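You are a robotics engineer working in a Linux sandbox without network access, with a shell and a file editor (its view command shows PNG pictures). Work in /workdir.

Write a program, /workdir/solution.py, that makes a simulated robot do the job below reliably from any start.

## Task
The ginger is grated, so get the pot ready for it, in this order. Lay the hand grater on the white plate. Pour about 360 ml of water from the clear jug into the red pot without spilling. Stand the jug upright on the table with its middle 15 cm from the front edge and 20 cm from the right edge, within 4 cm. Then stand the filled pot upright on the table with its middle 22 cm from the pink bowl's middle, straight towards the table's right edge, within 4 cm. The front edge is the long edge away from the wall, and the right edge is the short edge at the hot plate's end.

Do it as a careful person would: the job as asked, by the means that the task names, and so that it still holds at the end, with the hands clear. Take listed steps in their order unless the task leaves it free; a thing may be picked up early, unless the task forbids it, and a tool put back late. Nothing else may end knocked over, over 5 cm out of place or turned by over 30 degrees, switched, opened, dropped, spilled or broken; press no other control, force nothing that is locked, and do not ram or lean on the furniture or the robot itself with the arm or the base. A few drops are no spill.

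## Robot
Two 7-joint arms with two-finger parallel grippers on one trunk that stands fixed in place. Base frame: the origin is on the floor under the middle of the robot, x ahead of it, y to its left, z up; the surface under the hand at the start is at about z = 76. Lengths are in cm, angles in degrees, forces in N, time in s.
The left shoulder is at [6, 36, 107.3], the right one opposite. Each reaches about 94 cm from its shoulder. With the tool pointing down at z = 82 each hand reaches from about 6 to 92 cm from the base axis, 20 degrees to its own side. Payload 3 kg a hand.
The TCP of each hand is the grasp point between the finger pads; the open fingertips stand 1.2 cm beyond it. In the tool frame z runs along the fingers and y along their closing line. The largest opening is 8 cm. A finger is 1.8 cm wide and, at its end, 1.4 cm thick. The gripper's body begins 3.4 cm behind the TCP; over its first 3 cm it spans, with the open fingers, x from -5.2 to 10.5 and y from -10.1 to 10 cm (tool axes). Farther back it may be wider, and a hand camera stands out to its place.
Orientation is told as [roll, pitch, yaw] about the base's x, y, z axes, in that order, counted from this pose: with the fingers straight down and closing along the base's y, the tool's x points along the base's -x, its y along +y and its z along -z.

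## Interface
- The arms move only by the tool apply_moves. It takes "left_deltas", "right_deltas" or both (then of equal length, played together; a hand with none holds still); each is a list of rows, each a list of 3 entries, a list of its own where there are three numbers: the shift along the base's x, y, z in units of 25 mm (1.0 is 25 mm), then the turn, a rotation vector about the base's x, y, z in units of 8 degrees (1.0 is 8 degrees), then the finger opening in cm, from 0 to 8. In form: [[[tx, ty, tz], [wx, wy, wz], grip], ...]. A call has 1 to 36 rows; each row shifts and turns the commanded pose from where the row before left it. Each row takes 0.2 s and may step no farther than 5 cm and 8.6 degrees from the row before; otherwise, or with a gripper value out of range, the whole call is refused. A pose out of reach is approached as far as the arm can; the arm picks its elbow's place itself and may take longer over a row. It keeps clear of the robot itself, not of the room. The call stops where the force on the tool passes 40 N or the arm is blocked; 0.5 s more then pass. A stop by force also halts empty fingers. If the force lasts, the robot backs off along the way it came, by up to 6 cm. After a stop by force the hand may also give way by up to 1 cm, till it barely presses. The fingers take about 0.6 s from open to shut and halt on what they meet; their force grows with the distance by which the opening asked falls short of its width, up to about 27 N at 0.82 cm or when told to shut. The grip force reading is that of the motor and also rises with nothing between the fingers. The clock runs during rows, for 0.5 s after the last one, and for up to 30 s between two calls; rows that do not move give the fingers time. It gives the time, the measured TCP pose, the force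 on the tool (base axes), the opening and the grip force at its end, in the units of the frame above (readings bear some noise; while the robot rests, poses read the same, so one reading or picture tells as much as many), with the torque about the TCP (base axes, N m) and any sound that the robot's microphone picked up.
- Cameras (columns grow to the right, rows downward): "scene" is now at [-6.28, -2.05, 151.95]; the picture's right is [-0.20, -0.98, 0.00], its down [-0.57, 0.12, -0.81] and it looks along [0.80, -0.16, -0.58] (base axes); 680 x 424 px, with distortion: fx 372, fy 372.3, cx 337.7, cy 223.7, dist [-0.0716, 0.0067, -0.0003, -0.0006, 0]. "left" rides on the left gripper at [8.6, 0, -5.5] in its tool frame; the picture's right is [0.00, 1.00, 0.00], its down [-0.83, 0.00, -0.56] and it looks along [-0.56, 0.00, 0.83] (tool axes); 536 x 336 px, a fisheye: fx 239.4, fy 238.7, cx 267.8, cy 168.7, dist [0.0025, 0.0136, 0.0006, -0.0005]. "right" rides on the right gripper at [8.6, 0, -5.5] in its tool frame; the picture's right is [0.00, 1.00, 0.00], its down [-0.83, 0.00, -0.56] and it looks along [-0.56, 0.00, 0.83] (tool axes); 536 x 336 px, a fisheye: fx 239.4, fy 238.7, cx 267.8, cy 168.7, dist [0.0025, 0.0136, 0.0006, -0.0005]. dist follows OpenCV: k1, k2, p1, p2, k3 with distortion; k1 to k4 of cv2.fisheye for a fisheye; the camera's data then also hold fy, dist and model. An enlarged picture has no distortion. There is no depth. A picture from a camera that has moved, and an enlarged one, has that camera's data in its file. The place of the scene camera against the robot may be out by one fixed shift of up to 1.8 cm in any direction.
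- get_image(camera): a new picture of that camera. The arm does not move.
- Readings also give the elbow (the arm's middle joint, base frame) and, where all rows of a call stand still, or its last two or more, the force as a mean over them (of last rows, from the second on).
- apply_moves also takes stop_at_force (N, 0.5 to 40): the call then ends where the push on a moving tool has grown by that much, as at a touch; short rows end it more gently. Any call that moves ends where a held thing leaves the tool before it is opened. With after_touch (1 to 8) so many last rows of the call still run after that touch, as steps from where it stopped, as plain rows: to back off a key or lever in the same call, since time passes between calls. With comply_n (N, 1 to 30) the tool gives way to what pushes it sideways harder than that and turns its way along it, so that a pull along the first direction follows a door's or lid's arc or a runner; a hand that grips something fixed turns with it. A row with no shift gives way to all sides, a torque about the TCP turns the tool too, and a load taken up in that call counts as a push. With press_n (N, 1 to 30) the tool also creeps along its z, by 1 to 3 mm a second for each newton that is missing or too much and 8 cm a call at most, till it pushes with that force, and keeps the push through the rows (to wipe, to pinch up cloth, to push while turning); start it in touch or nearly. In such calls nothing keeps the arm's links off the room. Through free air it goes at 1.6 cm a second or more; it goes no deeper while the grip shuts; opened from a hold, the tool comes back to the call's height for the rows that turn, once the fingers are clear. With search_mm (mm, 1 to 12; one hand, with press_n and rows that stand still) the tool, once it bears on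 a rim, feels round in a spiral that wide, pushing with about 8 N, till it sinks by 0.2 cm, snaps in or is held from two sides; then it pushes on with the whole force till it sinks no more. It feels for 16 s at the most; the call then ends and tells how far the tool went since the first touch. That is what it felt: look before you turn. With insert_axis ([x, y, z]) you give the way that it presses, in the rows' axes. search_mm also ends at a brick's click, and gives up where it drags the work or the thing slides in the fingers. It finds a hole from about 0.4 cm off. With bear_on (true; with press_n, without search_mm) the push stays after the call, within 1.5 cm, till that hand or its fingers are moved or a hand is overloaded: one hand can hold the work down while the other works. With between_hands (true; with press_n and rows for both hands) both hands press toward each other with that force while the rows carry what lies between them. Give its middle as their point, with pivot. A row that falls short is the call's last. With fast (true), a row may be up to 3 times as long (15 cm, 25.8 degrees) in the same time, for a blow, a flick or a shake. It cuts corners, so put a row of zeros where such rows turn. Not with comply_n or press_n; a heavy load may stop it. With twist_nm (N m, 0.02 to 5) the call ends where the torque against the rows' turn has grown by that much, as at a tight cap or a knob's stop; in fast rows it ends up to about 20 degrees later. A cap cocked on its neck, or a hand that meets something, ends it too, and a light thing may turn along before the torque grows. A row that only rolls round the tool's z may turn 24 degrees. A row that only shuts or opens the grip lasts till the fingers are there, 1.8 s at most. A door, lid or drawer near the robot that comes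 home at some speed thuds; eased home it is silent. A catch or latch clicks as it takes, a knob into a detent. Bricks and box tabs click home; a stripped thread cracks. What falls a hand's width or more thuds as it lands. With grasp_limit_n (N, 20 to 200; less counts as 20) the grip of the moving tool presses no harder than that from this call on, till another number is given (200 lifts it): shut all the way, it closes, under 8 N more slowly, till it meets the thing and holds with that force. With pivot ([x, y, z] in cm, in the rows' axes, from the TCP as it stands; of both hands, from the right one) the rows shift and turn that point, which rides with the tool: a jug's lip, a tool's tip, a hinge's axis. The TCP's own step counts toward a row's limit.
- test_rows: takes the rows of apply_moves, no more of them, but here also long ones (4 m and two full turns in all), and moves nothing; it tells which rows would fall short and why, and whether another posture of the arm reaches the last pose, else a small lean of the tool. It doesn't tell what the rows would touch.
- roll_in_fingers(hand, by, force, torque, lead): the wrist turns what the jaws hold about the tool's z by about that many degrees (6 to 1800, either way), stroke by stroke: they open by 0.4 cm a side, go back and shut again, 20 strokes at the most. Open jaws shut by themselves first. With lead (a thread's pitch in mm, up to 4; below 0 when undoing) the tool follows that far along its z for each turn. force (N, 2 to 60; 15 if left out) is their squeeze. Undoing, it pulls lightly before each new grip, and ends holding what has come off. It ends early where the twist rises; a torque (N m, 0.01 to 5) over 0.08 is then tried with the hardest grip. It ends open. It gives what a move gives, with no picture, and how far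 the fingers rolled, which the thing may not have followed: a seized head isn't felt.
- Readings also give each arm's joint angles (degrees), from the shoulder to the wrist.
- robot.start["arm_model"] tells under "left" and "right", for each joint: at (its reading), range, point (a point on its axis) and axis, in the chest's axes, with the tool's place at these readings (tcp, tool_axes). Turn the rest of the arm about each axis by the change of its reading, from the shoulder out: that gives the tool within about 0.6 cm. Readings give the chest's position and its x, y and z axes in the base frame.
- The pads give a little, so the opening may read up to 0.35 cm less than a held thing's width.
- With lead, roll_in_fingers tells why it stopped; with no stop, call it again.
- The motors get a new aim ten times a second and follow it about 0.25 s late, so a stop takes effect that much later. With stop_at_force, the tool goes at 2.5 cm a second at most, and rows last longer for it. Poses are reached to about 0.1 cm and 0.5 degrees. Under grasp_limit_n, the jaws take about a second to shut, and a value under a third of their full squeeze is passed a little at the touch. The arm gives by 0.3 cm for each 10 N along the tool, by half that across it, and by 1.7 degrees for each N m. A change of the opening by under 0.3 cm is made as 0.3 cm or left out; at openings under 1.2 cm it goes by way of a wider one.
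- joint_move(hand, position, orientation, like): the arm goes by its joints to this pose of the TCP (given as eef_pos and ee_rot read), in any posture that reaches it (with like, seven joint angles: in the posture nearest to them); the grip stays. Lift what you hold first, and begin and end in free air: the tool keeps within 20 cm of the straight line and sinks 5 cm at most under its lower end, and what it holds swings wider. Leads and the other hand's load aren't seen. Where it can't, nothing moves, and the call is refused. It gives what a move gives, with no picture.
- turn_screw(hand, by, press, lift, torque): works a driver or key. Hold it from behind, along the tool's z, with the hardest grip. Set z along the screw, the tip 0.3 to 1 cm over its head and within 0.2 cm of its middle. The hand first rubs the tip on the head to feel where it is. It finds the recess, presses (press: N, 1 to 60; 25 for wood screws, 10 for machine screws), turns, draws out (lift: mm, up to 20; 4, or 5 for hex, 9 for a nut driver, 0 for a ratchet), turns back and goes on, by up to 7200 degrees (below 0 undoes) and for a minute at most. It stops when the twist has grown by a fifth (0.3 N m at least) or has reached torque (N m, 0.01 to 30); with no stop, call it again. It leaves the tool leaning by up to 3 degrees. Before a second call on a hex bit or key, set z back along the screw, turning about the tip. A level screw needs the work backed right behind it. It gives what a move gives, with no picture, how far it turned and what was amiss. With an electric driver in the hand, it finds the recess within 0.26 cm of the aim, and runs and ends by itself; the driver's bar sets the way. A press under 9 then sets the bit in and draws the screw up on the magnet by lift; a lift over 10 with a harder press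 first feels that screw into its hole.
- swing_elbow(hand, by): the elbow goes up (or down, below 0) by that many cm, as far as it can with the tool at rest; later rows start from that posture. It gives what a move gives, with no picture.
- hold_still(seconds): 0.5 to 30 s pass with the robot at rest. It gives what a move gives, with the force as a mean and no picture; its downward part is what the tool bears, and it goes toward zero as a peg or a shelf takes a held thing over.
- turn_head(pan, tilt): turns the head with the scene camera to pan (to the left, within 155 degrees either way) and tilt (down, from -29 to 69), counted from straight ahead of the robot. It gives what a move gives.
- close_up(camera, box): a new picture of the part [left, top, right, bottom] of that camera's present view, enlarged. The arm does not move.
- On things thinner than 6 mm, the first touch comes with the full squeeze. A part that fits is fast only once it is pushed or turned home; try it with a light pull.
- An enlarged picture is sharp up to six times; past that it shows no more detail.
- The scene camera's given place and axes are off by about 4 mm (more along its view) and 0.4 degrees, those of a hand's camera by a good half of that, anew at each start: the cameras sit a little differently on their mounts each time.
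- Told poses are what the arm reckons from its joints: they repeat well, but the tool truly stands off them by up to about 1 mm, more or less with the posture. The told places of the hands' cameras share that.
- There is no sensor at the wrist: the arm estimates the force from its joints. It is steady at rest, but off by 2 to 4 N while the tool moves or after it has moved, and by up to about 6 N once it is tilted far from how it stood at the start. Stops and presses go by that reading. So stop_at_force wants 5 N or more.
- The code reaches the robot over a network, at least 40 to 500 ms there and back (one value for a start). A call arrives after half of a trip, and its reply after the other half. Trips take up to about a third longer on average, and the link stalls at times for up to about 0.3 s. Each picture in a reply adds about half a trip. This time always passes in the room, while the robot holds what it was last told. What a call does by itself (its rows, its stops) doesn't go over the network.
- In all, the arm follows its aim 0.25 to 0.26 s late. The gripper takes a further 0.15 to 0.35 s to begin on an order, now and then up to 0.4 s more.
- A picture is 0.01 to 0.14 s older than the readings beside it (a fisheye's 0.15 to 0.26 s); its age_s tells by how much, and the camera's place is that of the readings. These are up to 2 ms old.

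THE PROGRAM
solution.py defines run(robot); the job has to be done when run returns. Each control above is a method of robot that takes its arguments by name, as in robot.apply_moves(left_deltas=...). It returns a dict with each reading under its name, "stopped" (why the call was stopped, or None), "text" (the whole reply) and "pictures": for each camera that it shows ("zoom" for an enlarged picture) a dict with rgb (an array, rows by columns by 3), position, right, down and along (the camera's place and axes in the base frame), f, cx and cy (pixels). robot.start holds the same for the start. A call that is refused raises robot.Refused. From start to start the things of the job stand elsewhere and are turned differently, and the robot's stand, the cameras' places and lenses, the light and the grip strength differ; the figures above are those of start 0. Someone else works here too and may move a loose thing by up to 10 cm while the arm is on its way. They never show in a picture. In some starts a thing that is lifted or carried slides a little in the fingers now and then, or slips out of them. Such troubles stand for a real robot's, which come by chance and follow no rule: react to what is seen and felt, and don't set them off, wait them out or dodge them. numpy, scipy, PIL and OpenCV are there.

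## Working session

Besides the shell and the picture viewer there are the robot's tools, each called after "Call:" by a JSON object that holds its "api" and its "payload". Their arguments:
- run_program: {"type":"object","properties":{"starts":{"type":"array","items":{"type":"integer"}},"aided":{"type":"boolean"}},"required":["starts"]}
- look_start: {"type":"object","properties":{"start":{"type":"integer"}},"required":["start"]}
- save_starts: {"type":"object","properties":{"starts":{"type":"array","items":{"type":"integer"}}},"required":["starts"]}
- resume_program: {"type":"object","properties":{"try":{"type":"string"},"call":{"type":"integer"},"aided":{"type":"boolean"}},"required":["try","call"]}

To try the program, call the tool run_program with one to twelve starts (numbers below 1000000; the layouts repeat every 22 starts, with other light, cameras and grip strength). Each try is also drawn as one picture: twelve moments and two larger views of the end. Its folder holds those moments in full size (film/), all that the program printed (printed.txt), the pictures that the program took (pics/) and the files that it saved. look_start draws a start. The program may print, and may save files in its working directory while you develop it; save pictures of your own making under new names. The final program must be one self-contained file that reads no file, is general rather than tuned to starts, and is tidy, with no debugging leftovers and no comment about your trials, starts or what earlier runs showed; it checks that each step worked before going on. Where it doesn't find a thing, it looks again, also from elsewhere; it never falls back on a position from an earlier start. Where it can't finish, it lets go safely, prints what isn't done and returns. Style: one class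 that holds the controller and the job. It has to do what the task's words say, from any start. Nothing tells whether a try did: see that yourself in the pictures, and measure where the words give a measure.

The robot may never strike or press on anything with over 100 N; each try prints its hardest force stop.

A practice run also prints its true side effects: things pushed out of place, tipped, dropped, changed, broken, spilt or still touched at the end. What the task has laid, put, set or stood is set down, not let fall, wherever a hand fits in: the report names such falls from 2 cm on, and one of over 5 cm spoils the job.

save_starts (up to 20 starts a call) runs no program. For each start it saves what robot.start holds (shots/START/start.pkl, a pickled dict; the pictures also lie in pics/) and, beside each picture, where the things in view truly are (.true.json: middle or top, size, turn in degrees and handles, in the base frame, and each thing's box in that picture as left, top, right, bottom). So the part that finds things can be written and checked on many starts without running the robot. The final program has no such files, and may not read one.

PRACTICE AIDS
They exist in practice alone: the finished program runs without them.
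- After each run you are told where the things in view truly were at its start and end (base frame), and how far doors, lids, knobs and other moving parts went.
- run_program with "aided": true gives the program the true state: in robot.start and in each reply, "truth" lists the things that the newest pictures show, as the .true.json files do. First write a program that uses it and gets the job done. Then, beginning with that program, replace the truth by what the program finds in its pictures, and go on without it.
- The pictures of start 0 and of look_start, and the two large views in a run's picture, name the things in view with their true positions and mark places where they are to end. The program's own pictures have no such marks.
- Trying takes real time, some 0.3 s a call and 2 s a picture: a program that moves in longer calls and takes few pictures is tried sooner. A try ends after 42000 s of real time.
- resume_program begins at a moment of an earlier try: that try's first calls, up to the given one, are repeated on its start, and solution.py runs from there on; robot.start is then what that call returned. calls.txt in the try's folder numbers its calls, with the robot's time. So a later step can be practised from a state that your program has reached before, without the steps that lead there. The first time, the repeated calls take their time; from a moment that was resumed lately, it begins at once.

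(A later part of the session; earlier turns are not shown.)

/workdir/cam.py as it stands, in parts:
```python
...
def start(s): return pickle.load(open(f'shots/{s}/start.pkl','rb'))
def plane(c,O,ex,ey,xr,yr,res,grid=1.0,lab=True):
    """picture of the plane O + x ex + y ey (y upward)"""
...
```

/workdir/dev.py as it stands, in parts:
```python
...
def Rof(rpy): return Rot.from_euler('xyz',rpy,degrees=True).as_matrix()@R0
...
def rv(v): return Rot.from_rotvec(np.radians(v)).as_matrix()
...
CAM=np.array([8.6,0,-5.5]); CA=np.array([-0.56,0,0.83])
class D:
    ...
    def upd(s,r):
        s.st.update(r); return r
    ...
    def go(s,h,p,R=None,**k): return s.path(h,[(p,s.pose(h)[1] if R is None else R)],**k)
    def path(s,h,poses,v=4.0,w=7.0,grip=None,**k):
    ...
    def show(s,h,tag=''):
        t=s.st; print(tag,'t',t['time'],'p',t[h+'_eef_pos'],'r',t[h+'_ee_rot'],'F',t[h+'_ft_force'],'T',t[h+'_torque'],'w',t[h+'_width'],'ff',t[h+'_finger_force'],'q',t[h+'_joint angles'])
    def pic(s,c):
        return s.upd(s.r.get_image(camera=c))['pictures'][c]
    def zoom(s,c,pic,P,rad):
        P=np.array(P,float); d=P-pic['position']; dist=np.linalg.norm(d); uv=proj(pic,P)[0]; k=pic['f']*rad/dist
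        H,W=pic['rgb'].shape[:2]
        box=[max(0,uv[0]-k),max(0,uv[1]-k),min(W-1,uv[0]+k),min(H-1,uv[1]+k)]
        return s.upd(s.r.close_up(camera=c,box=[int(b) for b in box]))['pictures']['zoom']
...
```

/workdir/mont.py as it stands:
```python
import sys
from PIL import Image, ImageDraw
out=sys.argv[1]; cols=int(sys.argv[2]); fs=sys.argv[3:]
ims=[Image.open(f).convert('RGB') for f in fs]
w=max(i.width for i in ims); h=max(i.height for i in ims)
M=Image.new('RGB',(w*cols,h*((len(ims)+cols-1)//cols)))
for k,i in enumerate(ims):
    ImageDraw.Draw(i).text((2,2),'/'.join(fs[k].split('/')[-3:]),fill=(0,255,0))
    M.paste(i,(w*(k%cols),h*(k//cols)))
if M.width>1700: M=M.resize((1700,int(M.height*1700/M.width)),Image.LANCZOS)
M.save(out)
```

View /workdir/o.png

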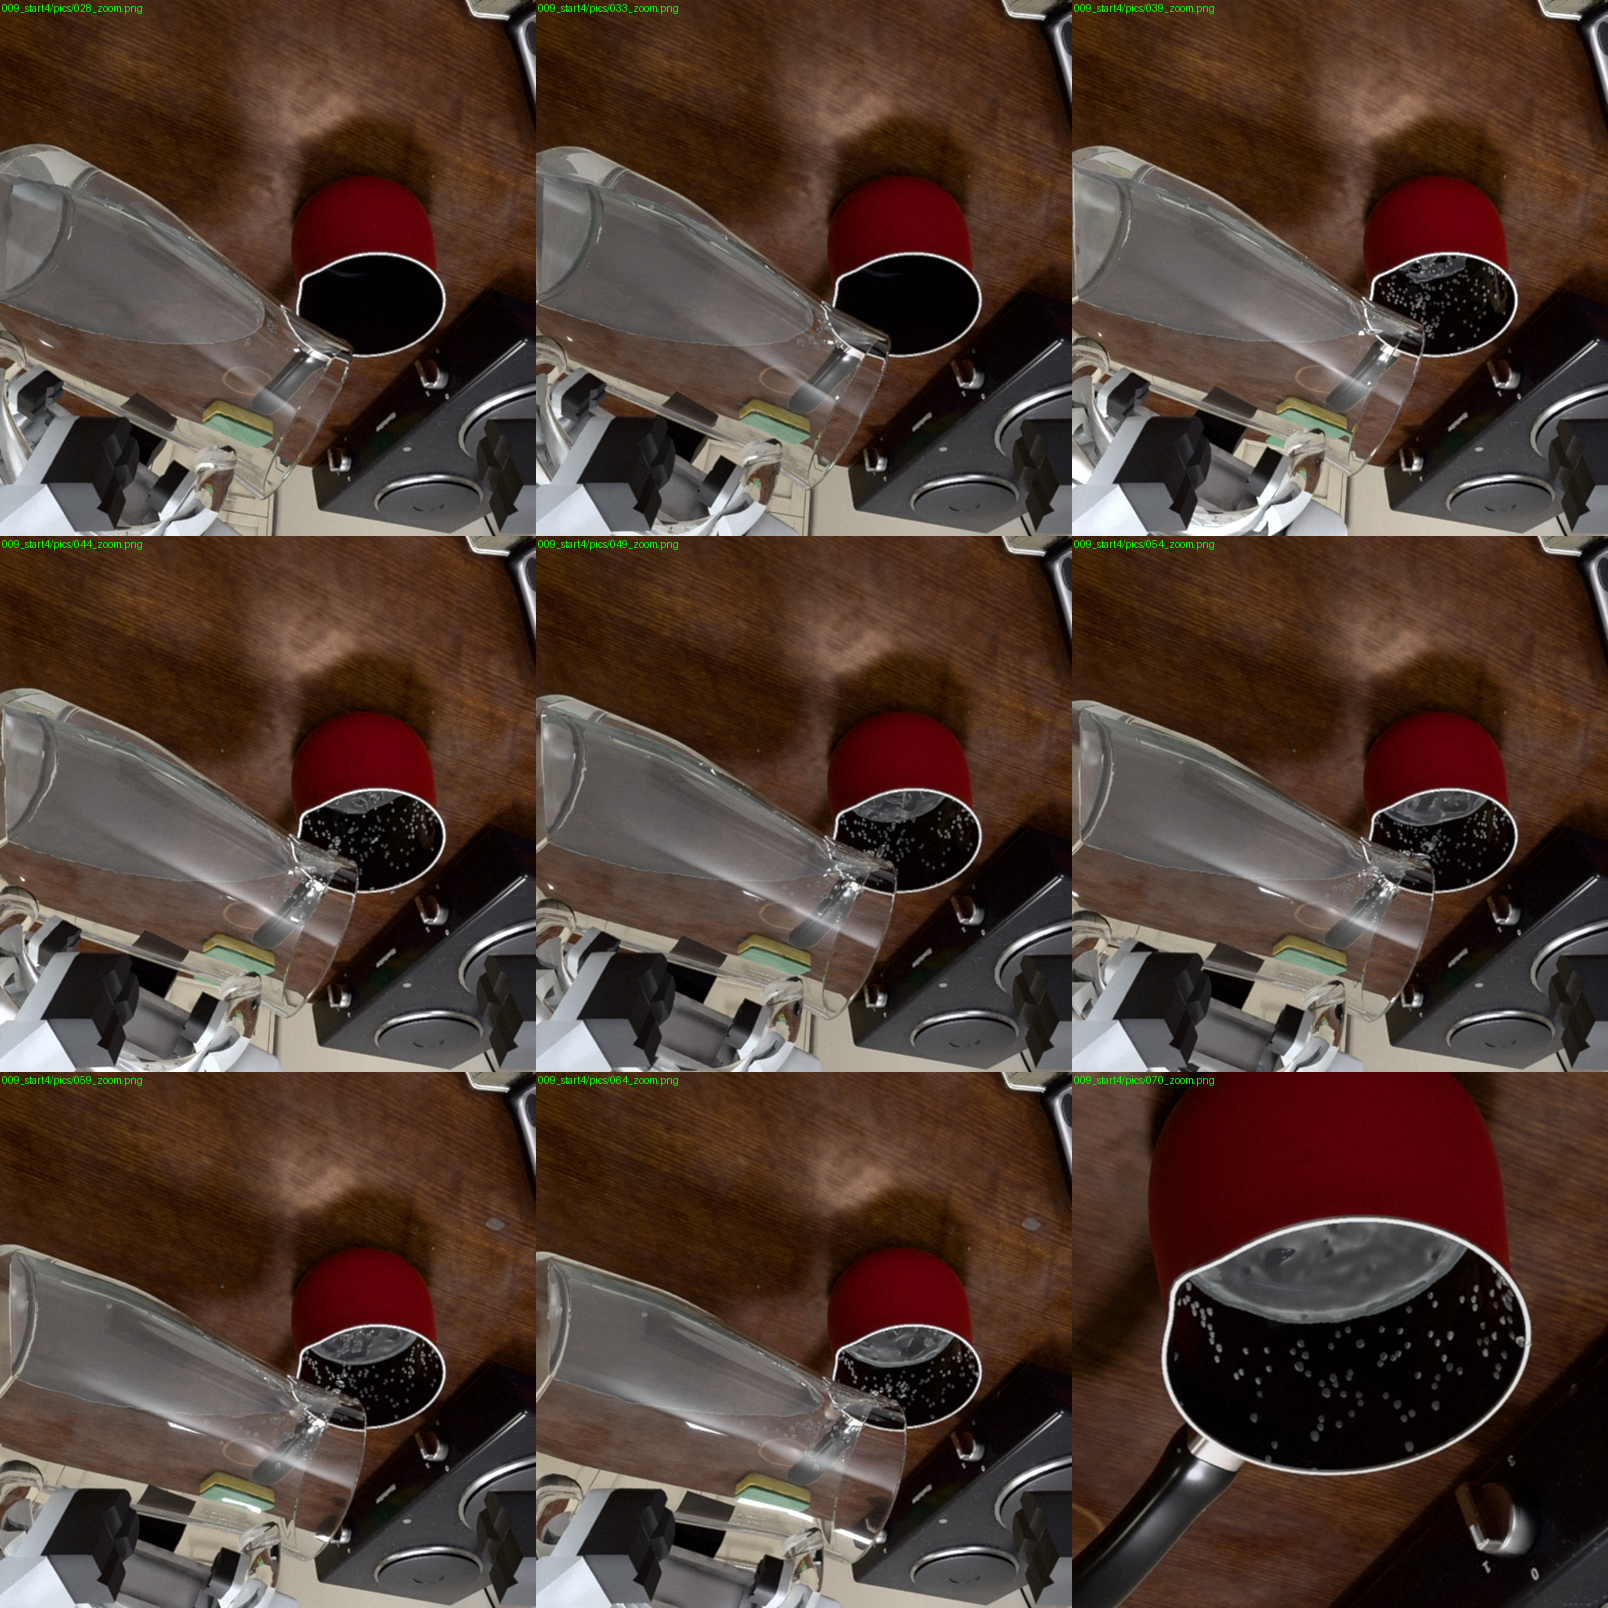

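View /workdir/o2.png

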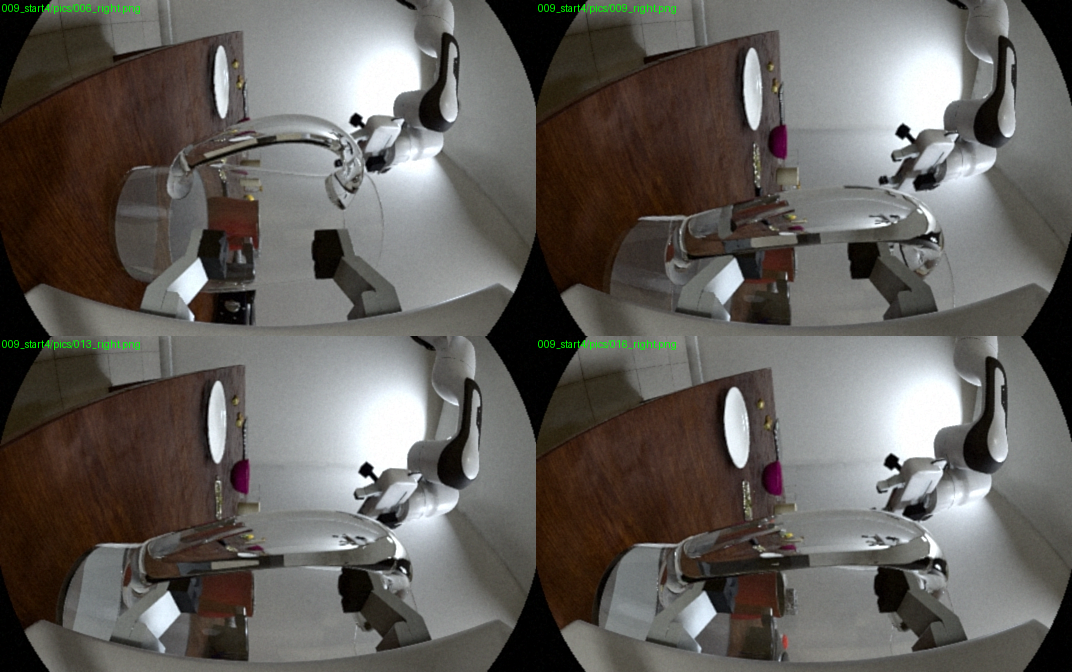

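```bash
cd /workdir; python3 -c "
from cam import *
c=start(14)['pictures']['scene']
a=plane(c,[0,0,77],[0,-1,0],[1,0,0],(-95,65),(25,125),0.1,grid=5)
Image.fromarray(a).save('o.png')
"
```

```text
(no output)
```

View /workdir/o.png

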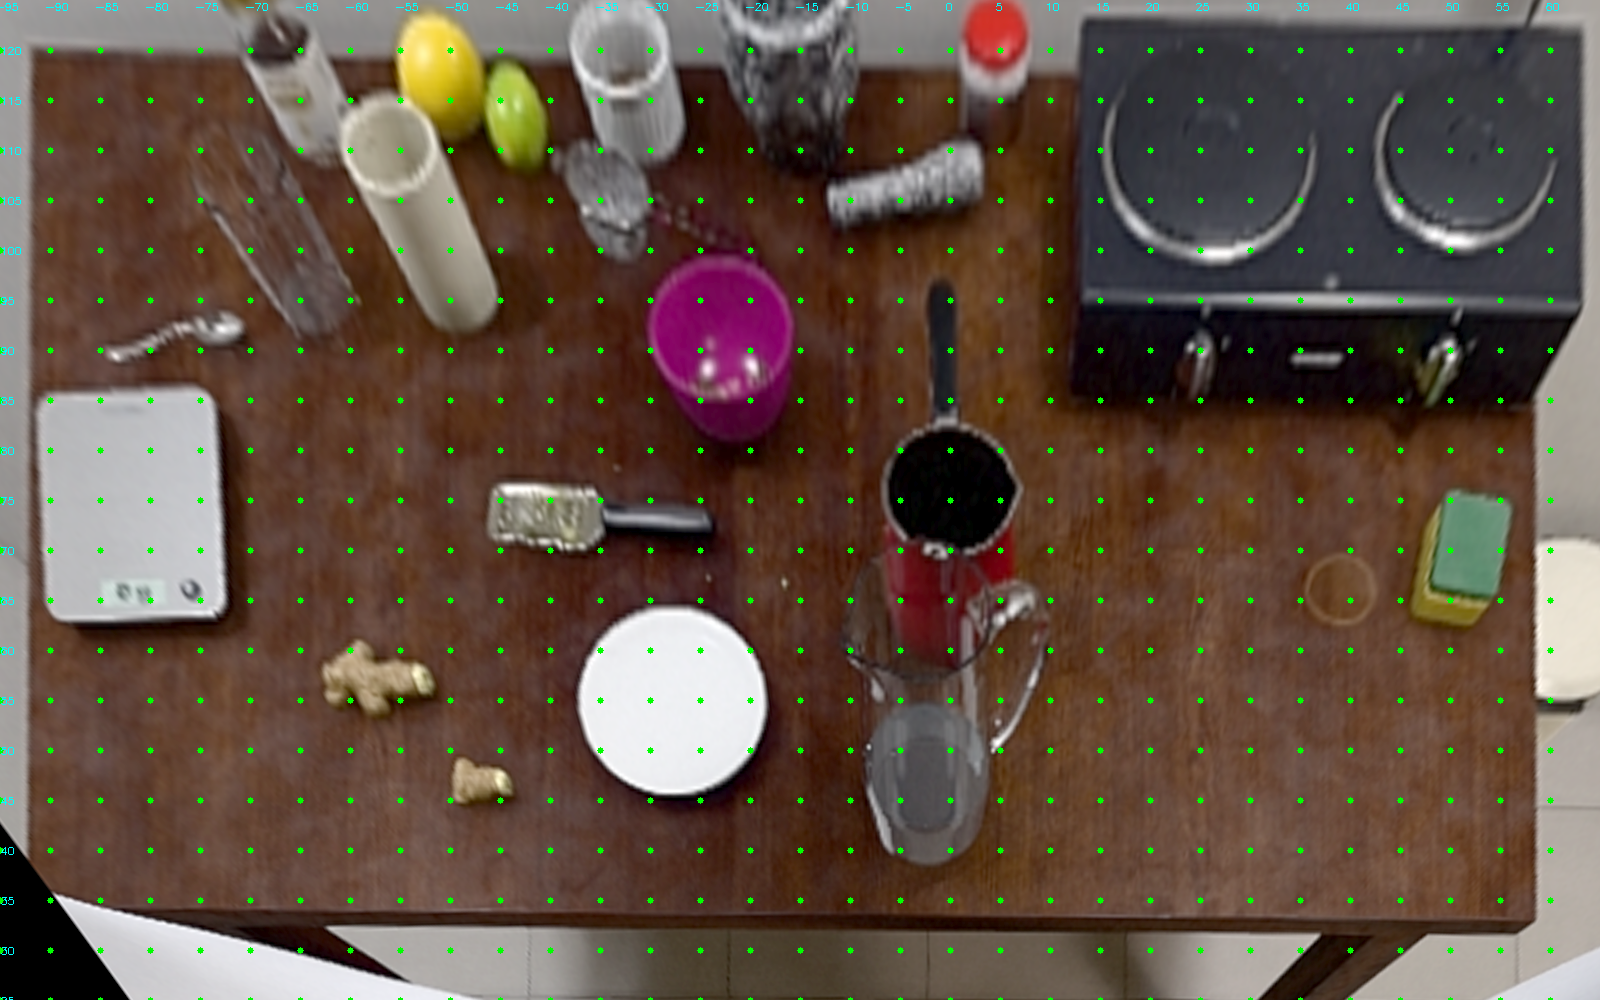

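```bash
cd /workdir; cat >> dev.py <<'E'
def look(C,T,side):
    a=np.array(T,float)-C; a/=np.linalg.norm(a)
    dn=np.array(side,float); dn-=a*(a@dn); dn/=np.linalg.norm(dn)
    Rc=np.stack([np.cross(dn,a),dn,a],1)
    Tc=np.array([[0,1,0],[-0.8286,0,-0.5599],[-0.5599,0,0.8286]]).T
    R=Rc@Tc.T
    return np.array(C)-R@CAM,R
E
cat > solution.py <<'E'
import sys; sys.path.insert(0,'/workdir')
from dev import *
from kin import *
def run(robot):
    d=D(robot); h='left'
    R=rv([0,0,30])@rv([0,-20,0])@Rof([0,0,0])
    d.go(h,[72,78,95],R,grip=0); d.show(h)
    pc=d.pic(h); d.zoom(h,pc,[66,81,78],10)
    d.go(h,[72,78,81],R); d.show(h)
    d.go(h,[72,78,77],R,v=0.2,stop_at_force=6); d.show(h)
    d.upd(robot.hold_still(seconds=2));d.show(h)
    pc=d.pic('scene'); d.zoom('scene',pc,[66,81,78],10)
    pc=d.pic(h); d.zoom(h,pc,[66,81,78],6)
    d.go(h,[72,78,95],R); d.show(h)
    R=Rof([0,0,0]); P=np.array([55,30,105.])
    d.go(h,P,R)
    for k in range(3):
        for dz in (2,-2):
            d.go(h,P+[0,0,dz],R,v=1); d.go(h,P,R,v=0.4); r=d.upd(robot.hold_still(seconds=2)); print(dz,r['left_mean force'],r['left_torque'])
    for k in range(3):
        for dz in (1,-1):
            rows=[[[0,0,dz*.3],[0,0,0],0]]*8+[[[0,0,0],[0,0,0],0]]*4
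            r=d.upd(robot.apply_moves(left_deltas=rows)); print(dz,r['left_mean force'],r['left_torque'])
E
```

```text
(no output)
```

Call:
{"api": "run_program", "payload": {"starts": [14], "aided": true}}

```text
start 14: the program ran to its end; ended at 74 s after 36 calls; force stops 1, the hardest at 40 N; side effects: none; picture: runs/010_start14/film.png
truly, at the start (base frame, cm): hand grater middle [71.2, 33.2, 76.9], turned 84.0 degrees; side plate middle [52.6, 26.0, 76.9], turned -122.0 degrees; water jug middle [44.3, -0.9, 86.5], turned -63.0 degrees; red milk pot middle [69.7, -0.5, 81.3], turned 2.0 degrees; dark wooden table top [75.5, 15.0, 76.0], turned -90.0 degrees
truly, at the end (base frame, cm): hand grater middle [71.2, 33.2, 76.9], turned 84.0 degrees; side plate middle [52.6, 26.0, 76.9], turned -122.0 degrees; water jug middle [44.3, -0.9, 86.5], turned -63.0 degrees; red milk pot middle [69.7, -0.5, 81.3], turned 2.0 degrees; dark wooden table top [75.5, 15.0, 76.0], turned -90.0 degrees; ginger piece middle [45.3, 45.1, 77.0], turned -90.0 degrees; ginger root middle [55.1, 55.1, 77.1], turned -90.0 degrees; pink plastic bowl middle [83.2, 20.2, 79.0], turned -90.0 degrees
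truly, parts that move: kitchen scale tare button slides from 0 (shut) to 2 (open) mm: -0 at the start, -0 to -0 on the way, -0 at the end
 t 3.5 p [71.97, 78.04, 95.11] r [0.1, -20.1, 29.9] F [1.4, -0.7, -0.1] T [0.03, 0.13, 0.07] w 0.0 ff 23.5 q [-23.9, 40.3, -10.9, 84.4, 12.3, 36.3, -9.7]
 t 6.1 p [72.05, 78.05, 80.95] r [0.1, -20.1, 29.9] F [0.5, 0.0, 0.6] T [-0.13, 0.16, 0.09] w 0.0 ff 23.5 q [-25.9, 54.3, -7.7, 81.9, 14.5, 24.6, -11.6]
STOPPED stopped in row 11 (left hand): the force on the tool changed by as much as was asked; the commanded pose now lies on the row's line, as far along as the tool got
  off by 2.37 cm 0.1 deg
 t 9.2 p [72.01, 78.02, 79.37] r [0.1, -20.0, 30.0] F [1.5, 1.6, 1.4] T [-0.24, 0.04, 0.05] w 0.0 ff 23.0 q [-26.2, 56.1, -7.4, 81.1, 14.6, 23.6, -11.7]
 t 10.1 p [71.96, 77.99, 79.54] r [0.1, -20.1, 30.0] F [1.3, 0.7, 1.7] T [-0.08, 0.2, 0.08] w 0.99 ff 0.3 q [-26.2, 55.7, -7.4, 81.5, 14.6, 23.5, -11.7]
 t 13.9 p [72.02, 78.02, 94.66] r [0.1, -20.0, 30.0] F [1.2, 0.5, -1.3] T [-0.02, 0.12, 0.04] w 0.0 ff 0.1 q [-24.2, 40.5, -10.4, 84.5, 12.0, 35.9, -9.5]
2 [0.15, 0.23, 0.69] [-0.13, 0.06, -0.03]
-2 [0.67, 0.57, 0.81] [-0.17, 0.07, 0.09]
2 [1.38, 0.02, 0.37] [-0.09, 0.26, 0.08]
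-2 [2.28, 0.18, -1.26] [-0.06, 0.3, -0.07]
2 [0.78, 0.79, -0.25] [-0.26, 0.06, 0.04]
-2 [0.5, -0.09, 0.5] [0.04, -0.02, -0.04]
1 [0.03, 0.58, -0.28] [-0.16, 0.15, -0.05]
-1 [0.62, 0.74, -0.45] [-0.29, 0.06, 0.01]
1 [0.38, 0.05, -0.26] [-0.11, 0.01, 0.08]
-1 [0.25, 0.4, 0.37] [-0.07, 0.07, 0.12]
1 [0.5, 0.38, -0.6] [-0.08, 0.08, 0.03]
-1 [0.25, 0.49, -0.16] [-0.1, 0.01, 0.03]
```

```bash
cd /workdir; python3 mont.py o.png 3 runs/010_start14/pics/*zoom.png; cat runs/010_start14/calls.txt | head -14
```

```text
1 3.5 s apply_moves
2 3.8 s get_image
3 4.3 s close_up
4 6.1 s apply_moves
5 9.2 s apply_moves
6 10.1 s hold_still
7 10.5 s get_image
8 11.0 s close_up
9 11.5 s get_image
10 12.1 s close_up
11 13.9 s apply_moves
12 17.5 s apply_moves
13 18.8 s apply_moves
14 20.6 s apply_moves
```

View /workdir/o.png

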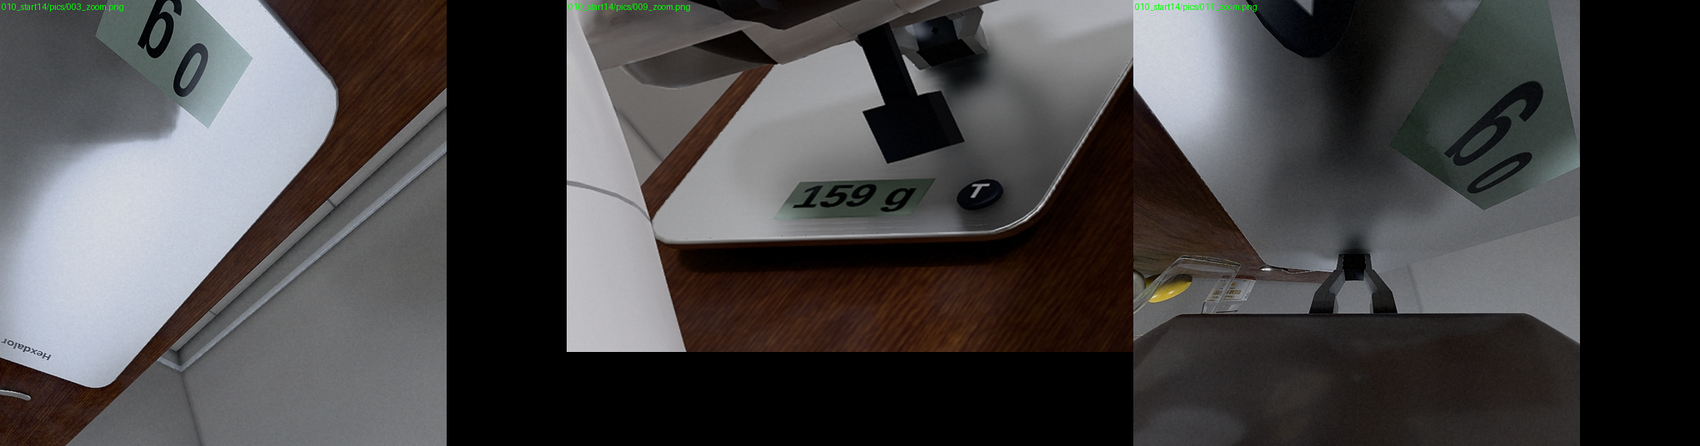

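```bash
cd /workdir; ls; cat dev.py; cat cam.py; cat kin.py; cat solution.py
```

```text
L.pkl
__pycache__
cam.py
dev.py
kin.py
layouts.py
m0.png
m1.png
m2.png
m3.png
mont.py
o.png
o2.png
pics
runs
shots
solution.py
start0
tab.py
import numpy as np, cv2
from scipy.spatial.transform import Rotation as Rot
import sys; sys.path.insert(0,'/workdir')
from cam import proj, ray, hit
R0=np.diag([-1.,1,-1])
def Rof(rpy): return Rot.from_euler('xyz',rpy,degrees=True).as_matrix()@R0
def rpyof(R): return Rot.from_matrix(R@R0).as_euler('xyz',degrees=True)
def rv(v): return Rot.from_rotvec(np.radians(v)).as_matrix()
def frame(z,x):
    z=np.array(z,float); z/=np.linalg.norm(z); x=np.array(x,float); x-=z*(x@z); x/=np.linalg.norm(x)
    return np.stack([x,np.cross(z,x),z],1)
def u(a): return np.array([np.cos(np.radians(a)),np.sin(np.radians(a)),0])
Z=np.array([0,0,1.])
CAM=np.array([8.6,0,-5.5]); CA=np.array([-0.56,0,0.83])
class D:
    def __init__(s,robot):
        s.r=robot; s.st=dict(robot.start); s.grip={'left':8,'right':8}
        if 'left_eef_pos' not in s.st: s.upd(robot.hold_still(seconds=0.5))
        for h in s.grip:
            if s.st[h+'_width']<7 and s.st[h+'_finger_force']>5: s.grip[h]=0
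    def upd(s,r):
        s.st.update(r); return r
    def pose(s,h): return np.array(s.st[h+'_eef_pos']),Rof(s.st[h+'_ee_rot'])
    def T(s,n):
        for t in s.st.get('truth',[]):
            if t['name']==n: return t
    def rows(s,h,poses,v=4.0,w=7.0,grip=None):
        p,R=s.pose(h); out=[]; g=s.grip[h] if grip is None else grip
        for q,Q in poses:
            d=np.array(q)-p; a=np.degrees(Rot.from_matrix(Q@R.T).as_rotvec())
            n=max(1,int(np.ceil(max(np.linalg.norm(d)/v,np.linalg.norm(a)/w))))
            out+= [[(d/n/2.5).tolist(),(a/n/8).tolist(),g]]*n
            p,R=np.array(q),Q
        return out
    def go(s,h,p,R=None,**k): return s.path(h,[(p,s.pose(h)[1] if R is None else R)],**k)
    def path(s,h,poses,v=4.0,w=7.0,grip=None,**k):
        if grip is not None: s.grip[h]=grip
        rows=s.rows(h,poses,v,w)
        for i in range(0,len(rows),36):
            r=s.upd(s.r.apply_moves(**{h+'_deltas':rows[i:i+36]},**k))
            if r['stopped']: print('STOPPED',r['stopped']); break
        p,R=s.pose(h); e=np.linalg.norm(p-poses[-1][0]); a=np.degrees(Rot.from_matrix(R@poses[-1][1].T).magnitude())
        if e>0.5 or a>1.5: print('  off by %.2f cm %.1f deg'%(e,a))
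        return r
    def hand(s,h,g,**k):
        s.grip[h]=g
        return s.upd(s.r.apply_moves(**{h+'_deltas':[[[0,0,0],[0,0,0],g]]*3},**k))
    def jm(s,h,p,R,like=None):
        k={} if like is None else {'like':[float(v) for v in like]}
        return s.upd(s.r.joint_move(hand=h,position=[float(v) for v in p],orientation=rpyof(R).tolist(),**k))
    def show(s,h,tag=''):
        t=s.st; print(tag,'t',t['time'],'p',t[h+'_eef_pos'],'r',t[h+'_ee_rot'],'F',t[h+'_ft_force'],'T',t[h+'_torque'],'w',t[h+'_width'],'ff',t[h+'_finger_force'],'q',t[h+'_joint angles'])
    def pic(s,c):
        return s.upd(s.r.get_image(camera=c))['pictures'][c]
    def zoom(s,c,pic,P,rad):
        P=np.array(P,float); d=P-pic['position']; dist=np.linalg.norm(d); uv=proj(pic,P)[0]; k=pic['f']*rad/dist
        H,W=pic['rgb'].shape[:2]
        box=[max(0,uv[0]-k),max(0,uv[1]-k),min(W-1,uv[0]+k),min(H-1,uv[1]+k)]
        return s.upd(s.r.close_up(camera=c,box=[int(b) for b in box]))['pictures']['zoom']
import os
def variant(n):
    for k in range(n):
        try:
            os.close(os.open('/tmp/variant_%d'%k,os.O_CREAT|os.O_EXCL)); return k
        except FileExistsError: pass
    return 0
def look(C,T,side):
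    a=np.array(T,float)-C; a/=np.linalg.norm(a)
    dn=np.array(side,float); dn-=a*(a@dn); dn/=np.linalg.norm(dn)
    Rc=np.stack([np.cross(dn,a),dn,a],1)
    Tc=np.array([[0,1,0],[-0.8286,0,-0.5599],[-0.5599,0,0.8286]]).T
    R=Rc@Tc.T
    return np.array(C)-R@CAM,R
import numpy as np, cv2, json, pickle
from PIL import Image
def load(path):
    c=json.load(open(path.replace('.png','.json')))
    for k in ['position','right','down','along']: c[k]=np.array(c[k],float)
    c['rgb']=np.array(Image.open(path).convert('RGB'))
    return c
def proj(c,P):
    P=np.atleast_2d(np.asarray(P,float))-c['position']
    x,y,z=P@c['right'],P@c['down'],P@c['along']
    fy=c.get('fy',c['f']); m=c.get('model')
    if m=='fisheye':
        r=np.hypot(x,y)+1e-12; t=np.arctan2(r,z); k=c['dist']
        td=t*(1+k[0]*t**2+k[1]*t**4+k[2]*t**6+k[3]*t**8)
        u,v=x/r*td,y/r*td
    else:
        u,v=x/z,y/z
        if m=='radial':
            k1,k2,p1,p2,k3=c['dist']; r2=u*u+v*v; s=1+k1*r2+k2*r2**2+k3*r2**3
            u,v=u*s+2*p1*u*v+p2*(r2+2*u*u), v*s+p1*(r2+2*v*v)+2*p2*u*v
    return np.stack([c['cx']+c['f']*u,c['cy']+fy*v],-1)
def ray(c,uv):
    uv=np.atleast_2d(np.asarray(uv,float)); fy=c.get('fy',c['f']); m=c.get('model')
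    K=np.array([[c['f'],0,c['cx']],[0,fy,c['cy']],[0,0,1]])
    if m=='fisheye': n=cv2.fisheye.undistortPoints(uv[:,None],K,np.array(c['dist']))[:,0]
    elif m=='radial': n=cv2.undistortPoints(uv[:,None],K,np.array(c['dist']))[:,0]
    else: n=(uv-[c['cx'],c['cy']])/[c['f'],fy]
    d=n[:,:1]*c['right']+n[:,1:]*c['down']+c['along']
    return d/np.linalg.norm(d,axis=1,keepdims=True)
def hit(c,uv,z):
    d=ray(c,uv); return c['position']+d*((z-c['position'][2])/d[:,2:])
def ortho(c,x0,x1,y0,y1,z,res):
    xs=np.arange(x1,x0,-res); ys=np.arange(y1,y0,-res)
    X,Y=np.meshgrid(xs,ys,indexing='ij')
    uv=proj(c,np.stack([X.ravel(),Y.ravel(),np.full(X.size,z)],-1)).reshape(*X.shape,2).astype(np.float32)
    return cv2.remap(c['rgb'],uv[...,0],uv[...,1],cv2.INTER_LINEAR)
def truth(s):
    T={}
    for c in ['scene','left','right']:
        for t in json.load(open(f'shots/{s}/pics/000_{c}.true.json'))['things']: T[t['name']]=t
    return T
def start(s): return pickle.load(open(f'shots/{s}/start.pkl','rb'))
def plane(c,O,ex,ey,xr,yr,res,grid=1.0,lab=True):
    """picture of the plane O + x ex + y ey (y upward)"""
    xs=np.arange(xr[0],xr[1],res); ys=np.arange(yr[1],yr[0],-res)
    X,Y=np.meshgrid(xs,ys)
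    P=np.array(O,float)+X.reshape(-1,1)*np.array(ex,float)+Y.reshape(-1,1)*np.array(ey,float)
    uv=proj(c,P).reshape(*X.shape,2).astype(np.float32)
    im=cv2.remap(c['rgb'],uv[...,0],uv[...,1],cv2.INTER_CUBIC)
    if grid:
        im=(255*(im/255.)**0.7).astype(np.uint8)
        for x in np.arange(np.ceil(xr[0]),xr[1],grid):
            for y in np.arange(np.ceil(yr[0]),yr[1],grid):
                cv2.circle(im,(int(round((x-xr[0])/res)),int(round((yr[1]-y)/res))),1 if (x%5 or y%5) else 3,(0,255,0),-1)
            if lab: cv2.putText(im,'%g'%x,(int((x-xr[0])/res)-5,10),0,.35,(0,255,255))
        for y in np.arange(np.ceil(yr[0]),yr[1],grid):
            if lab: cv2.putText(im,'%g'%y,(0,int((yr[1]-y)/res)+4),0,.35,(0,255,255))
    return im
def u(a): return np.array([np.cos(np.radians(a)),np.sin(np.radians(a)),0])
import numpy as np
from scipy.spatial.transform import Rotation as Rot
def rot(a,t):
    K=np.array([[0,-a[2],a[1]],[a[2],0,-a[0]],[-a[1],a[0],0]])
    return np.eye(3)+np.sin(t)*K+(1-np.cos(t))*K@K
class Arm:
    def __init__(s,m,chest=(0,0,107.3)):
        s.at=np.array(m['at']); s.lo,s.hi=np.array(m['range']).T
        s.pt=np.array(m['point'])+chest; s.ax=np.array(m['axis']); s.ax/=np.linalg.norm(s.ax,axis=1,keepdims=True)
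        s.tcp=np.array(m['tcp'])+chest; s.R=Rot.from_matrix(np.array(m['tool_axes']).T).as_matrix()
    def fk(s,q):
        R=np.eye(3); t=np.zeros(3); P=[];A=[]
        for i in range(7):
            P.append(R@s.pt[i]+t); A.append(R@s.ax[i])
            Q=rot(s.ax[i],np.radians(q[i]-s.at[i]))
            t=t+R@(s.pt[i]-Q@s.pt[i]); R=R@Q
        return R@s.tcp+t,R@s.R,np.array(P),np.array(A)
    def ik(s,p,R,q,it=60,margin=3):
        q=np.array(q,float); mid=(s.lo+s.hi)/2; half=(s.hi-s.lo)/2
        for k in range(it):
            t,Q,P,A=s.fk(q)
            e=np.r_[p-t,30*Rot.from_matrix(R@Q.T).as_rotvec()]
            n=np.linalg.norm(e)
            if n<0.02 and k>it//3: break
            if n>15: e*=15/n
            J=np.vstack([np.cross(A,t-P).T,30*A.T])
            Ji=J.T@np.linalg.inv(J@J.T+4*np.eye(6))
            g=-((q-mid)/half)**5*0.15*(k<it//3*2)
            q=np.clip(q+np.degrees(Ji@e+g-Ji@J@g),s.lo+margin,s.hi-margin)
        t,Q,P,A=s.fk(q)
        return q,np.linalg.norm(np.r_[p-t,30*Rot.from_matrix(R@Q.T).as_rotvec()])
    def sols(s,p,R,n=20,seed=0):
        rg=np.random.default_rng(seed); out=[]
        for i in range(n):
            q0=s.lo+(s.hi-s.lo)*(0.15+0.7*rg.random(7)) if i else s.at
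            q,e=s.ik(p,R,q0)
            if e<0.3: out.append((np.min(np.minimum(q-s.lo,s.hi-q)),q,s.fk(q)[2]))
        return sorted(out,key=lambda o:-o[0])
import sys; sys.path.insert(0,'/workdir')
from dev import *
from kin import *
def run(robot):
    d=D(robot); h='left'
    R=rv([0,0,30])@rv([0,-20,0])@Rof([0,0,0])
    d.go(h,[72,78,95],R,grip=0); d.show(h)
    pc=d.pic(h); d.zoom(h,pc,[66,81,78],10)
    d.go(h,[72,78,81],R); d.show(h)
    d.go(h,[72,78,77],R,v=0.2,stop_at_force=6); d.show(h)
    d.upd(robot.hold_still(seconds=2));d.show(h)
    pc=d.pic('scene'); d.zoom('scene',pc,[66,81,78],10)
    pc=d.pic(h); d.zoom(h,pc,[66,81,78],6)
    d.go(h,[72,78,95],R); d.show(h)
    R=Rof([0,0,0]); P=np.array([55,30,105.])
    d.go(h,P,R)
    for k in range(3):
        for dz in (2,-2):
            d.go(h,P+[0,0,dz],R,v=1); d.go(h,P,R,v=0.4); r=d.upd(robot.hold_still(seconds=2)); print(dz,r['left_mean force'],r['left_torque'])
    for k in range(3):
        for dz in (1,-1):
            rows=[[[0,0,dz*.3],[0,0,0],0]]*8+[[[0,0,0],[0,0,0],0]]*4
            r=d.upd(robot.apply_moves(left_deltas=rows)); print(dz,r['left_mean force'],r['left_torque'])
```

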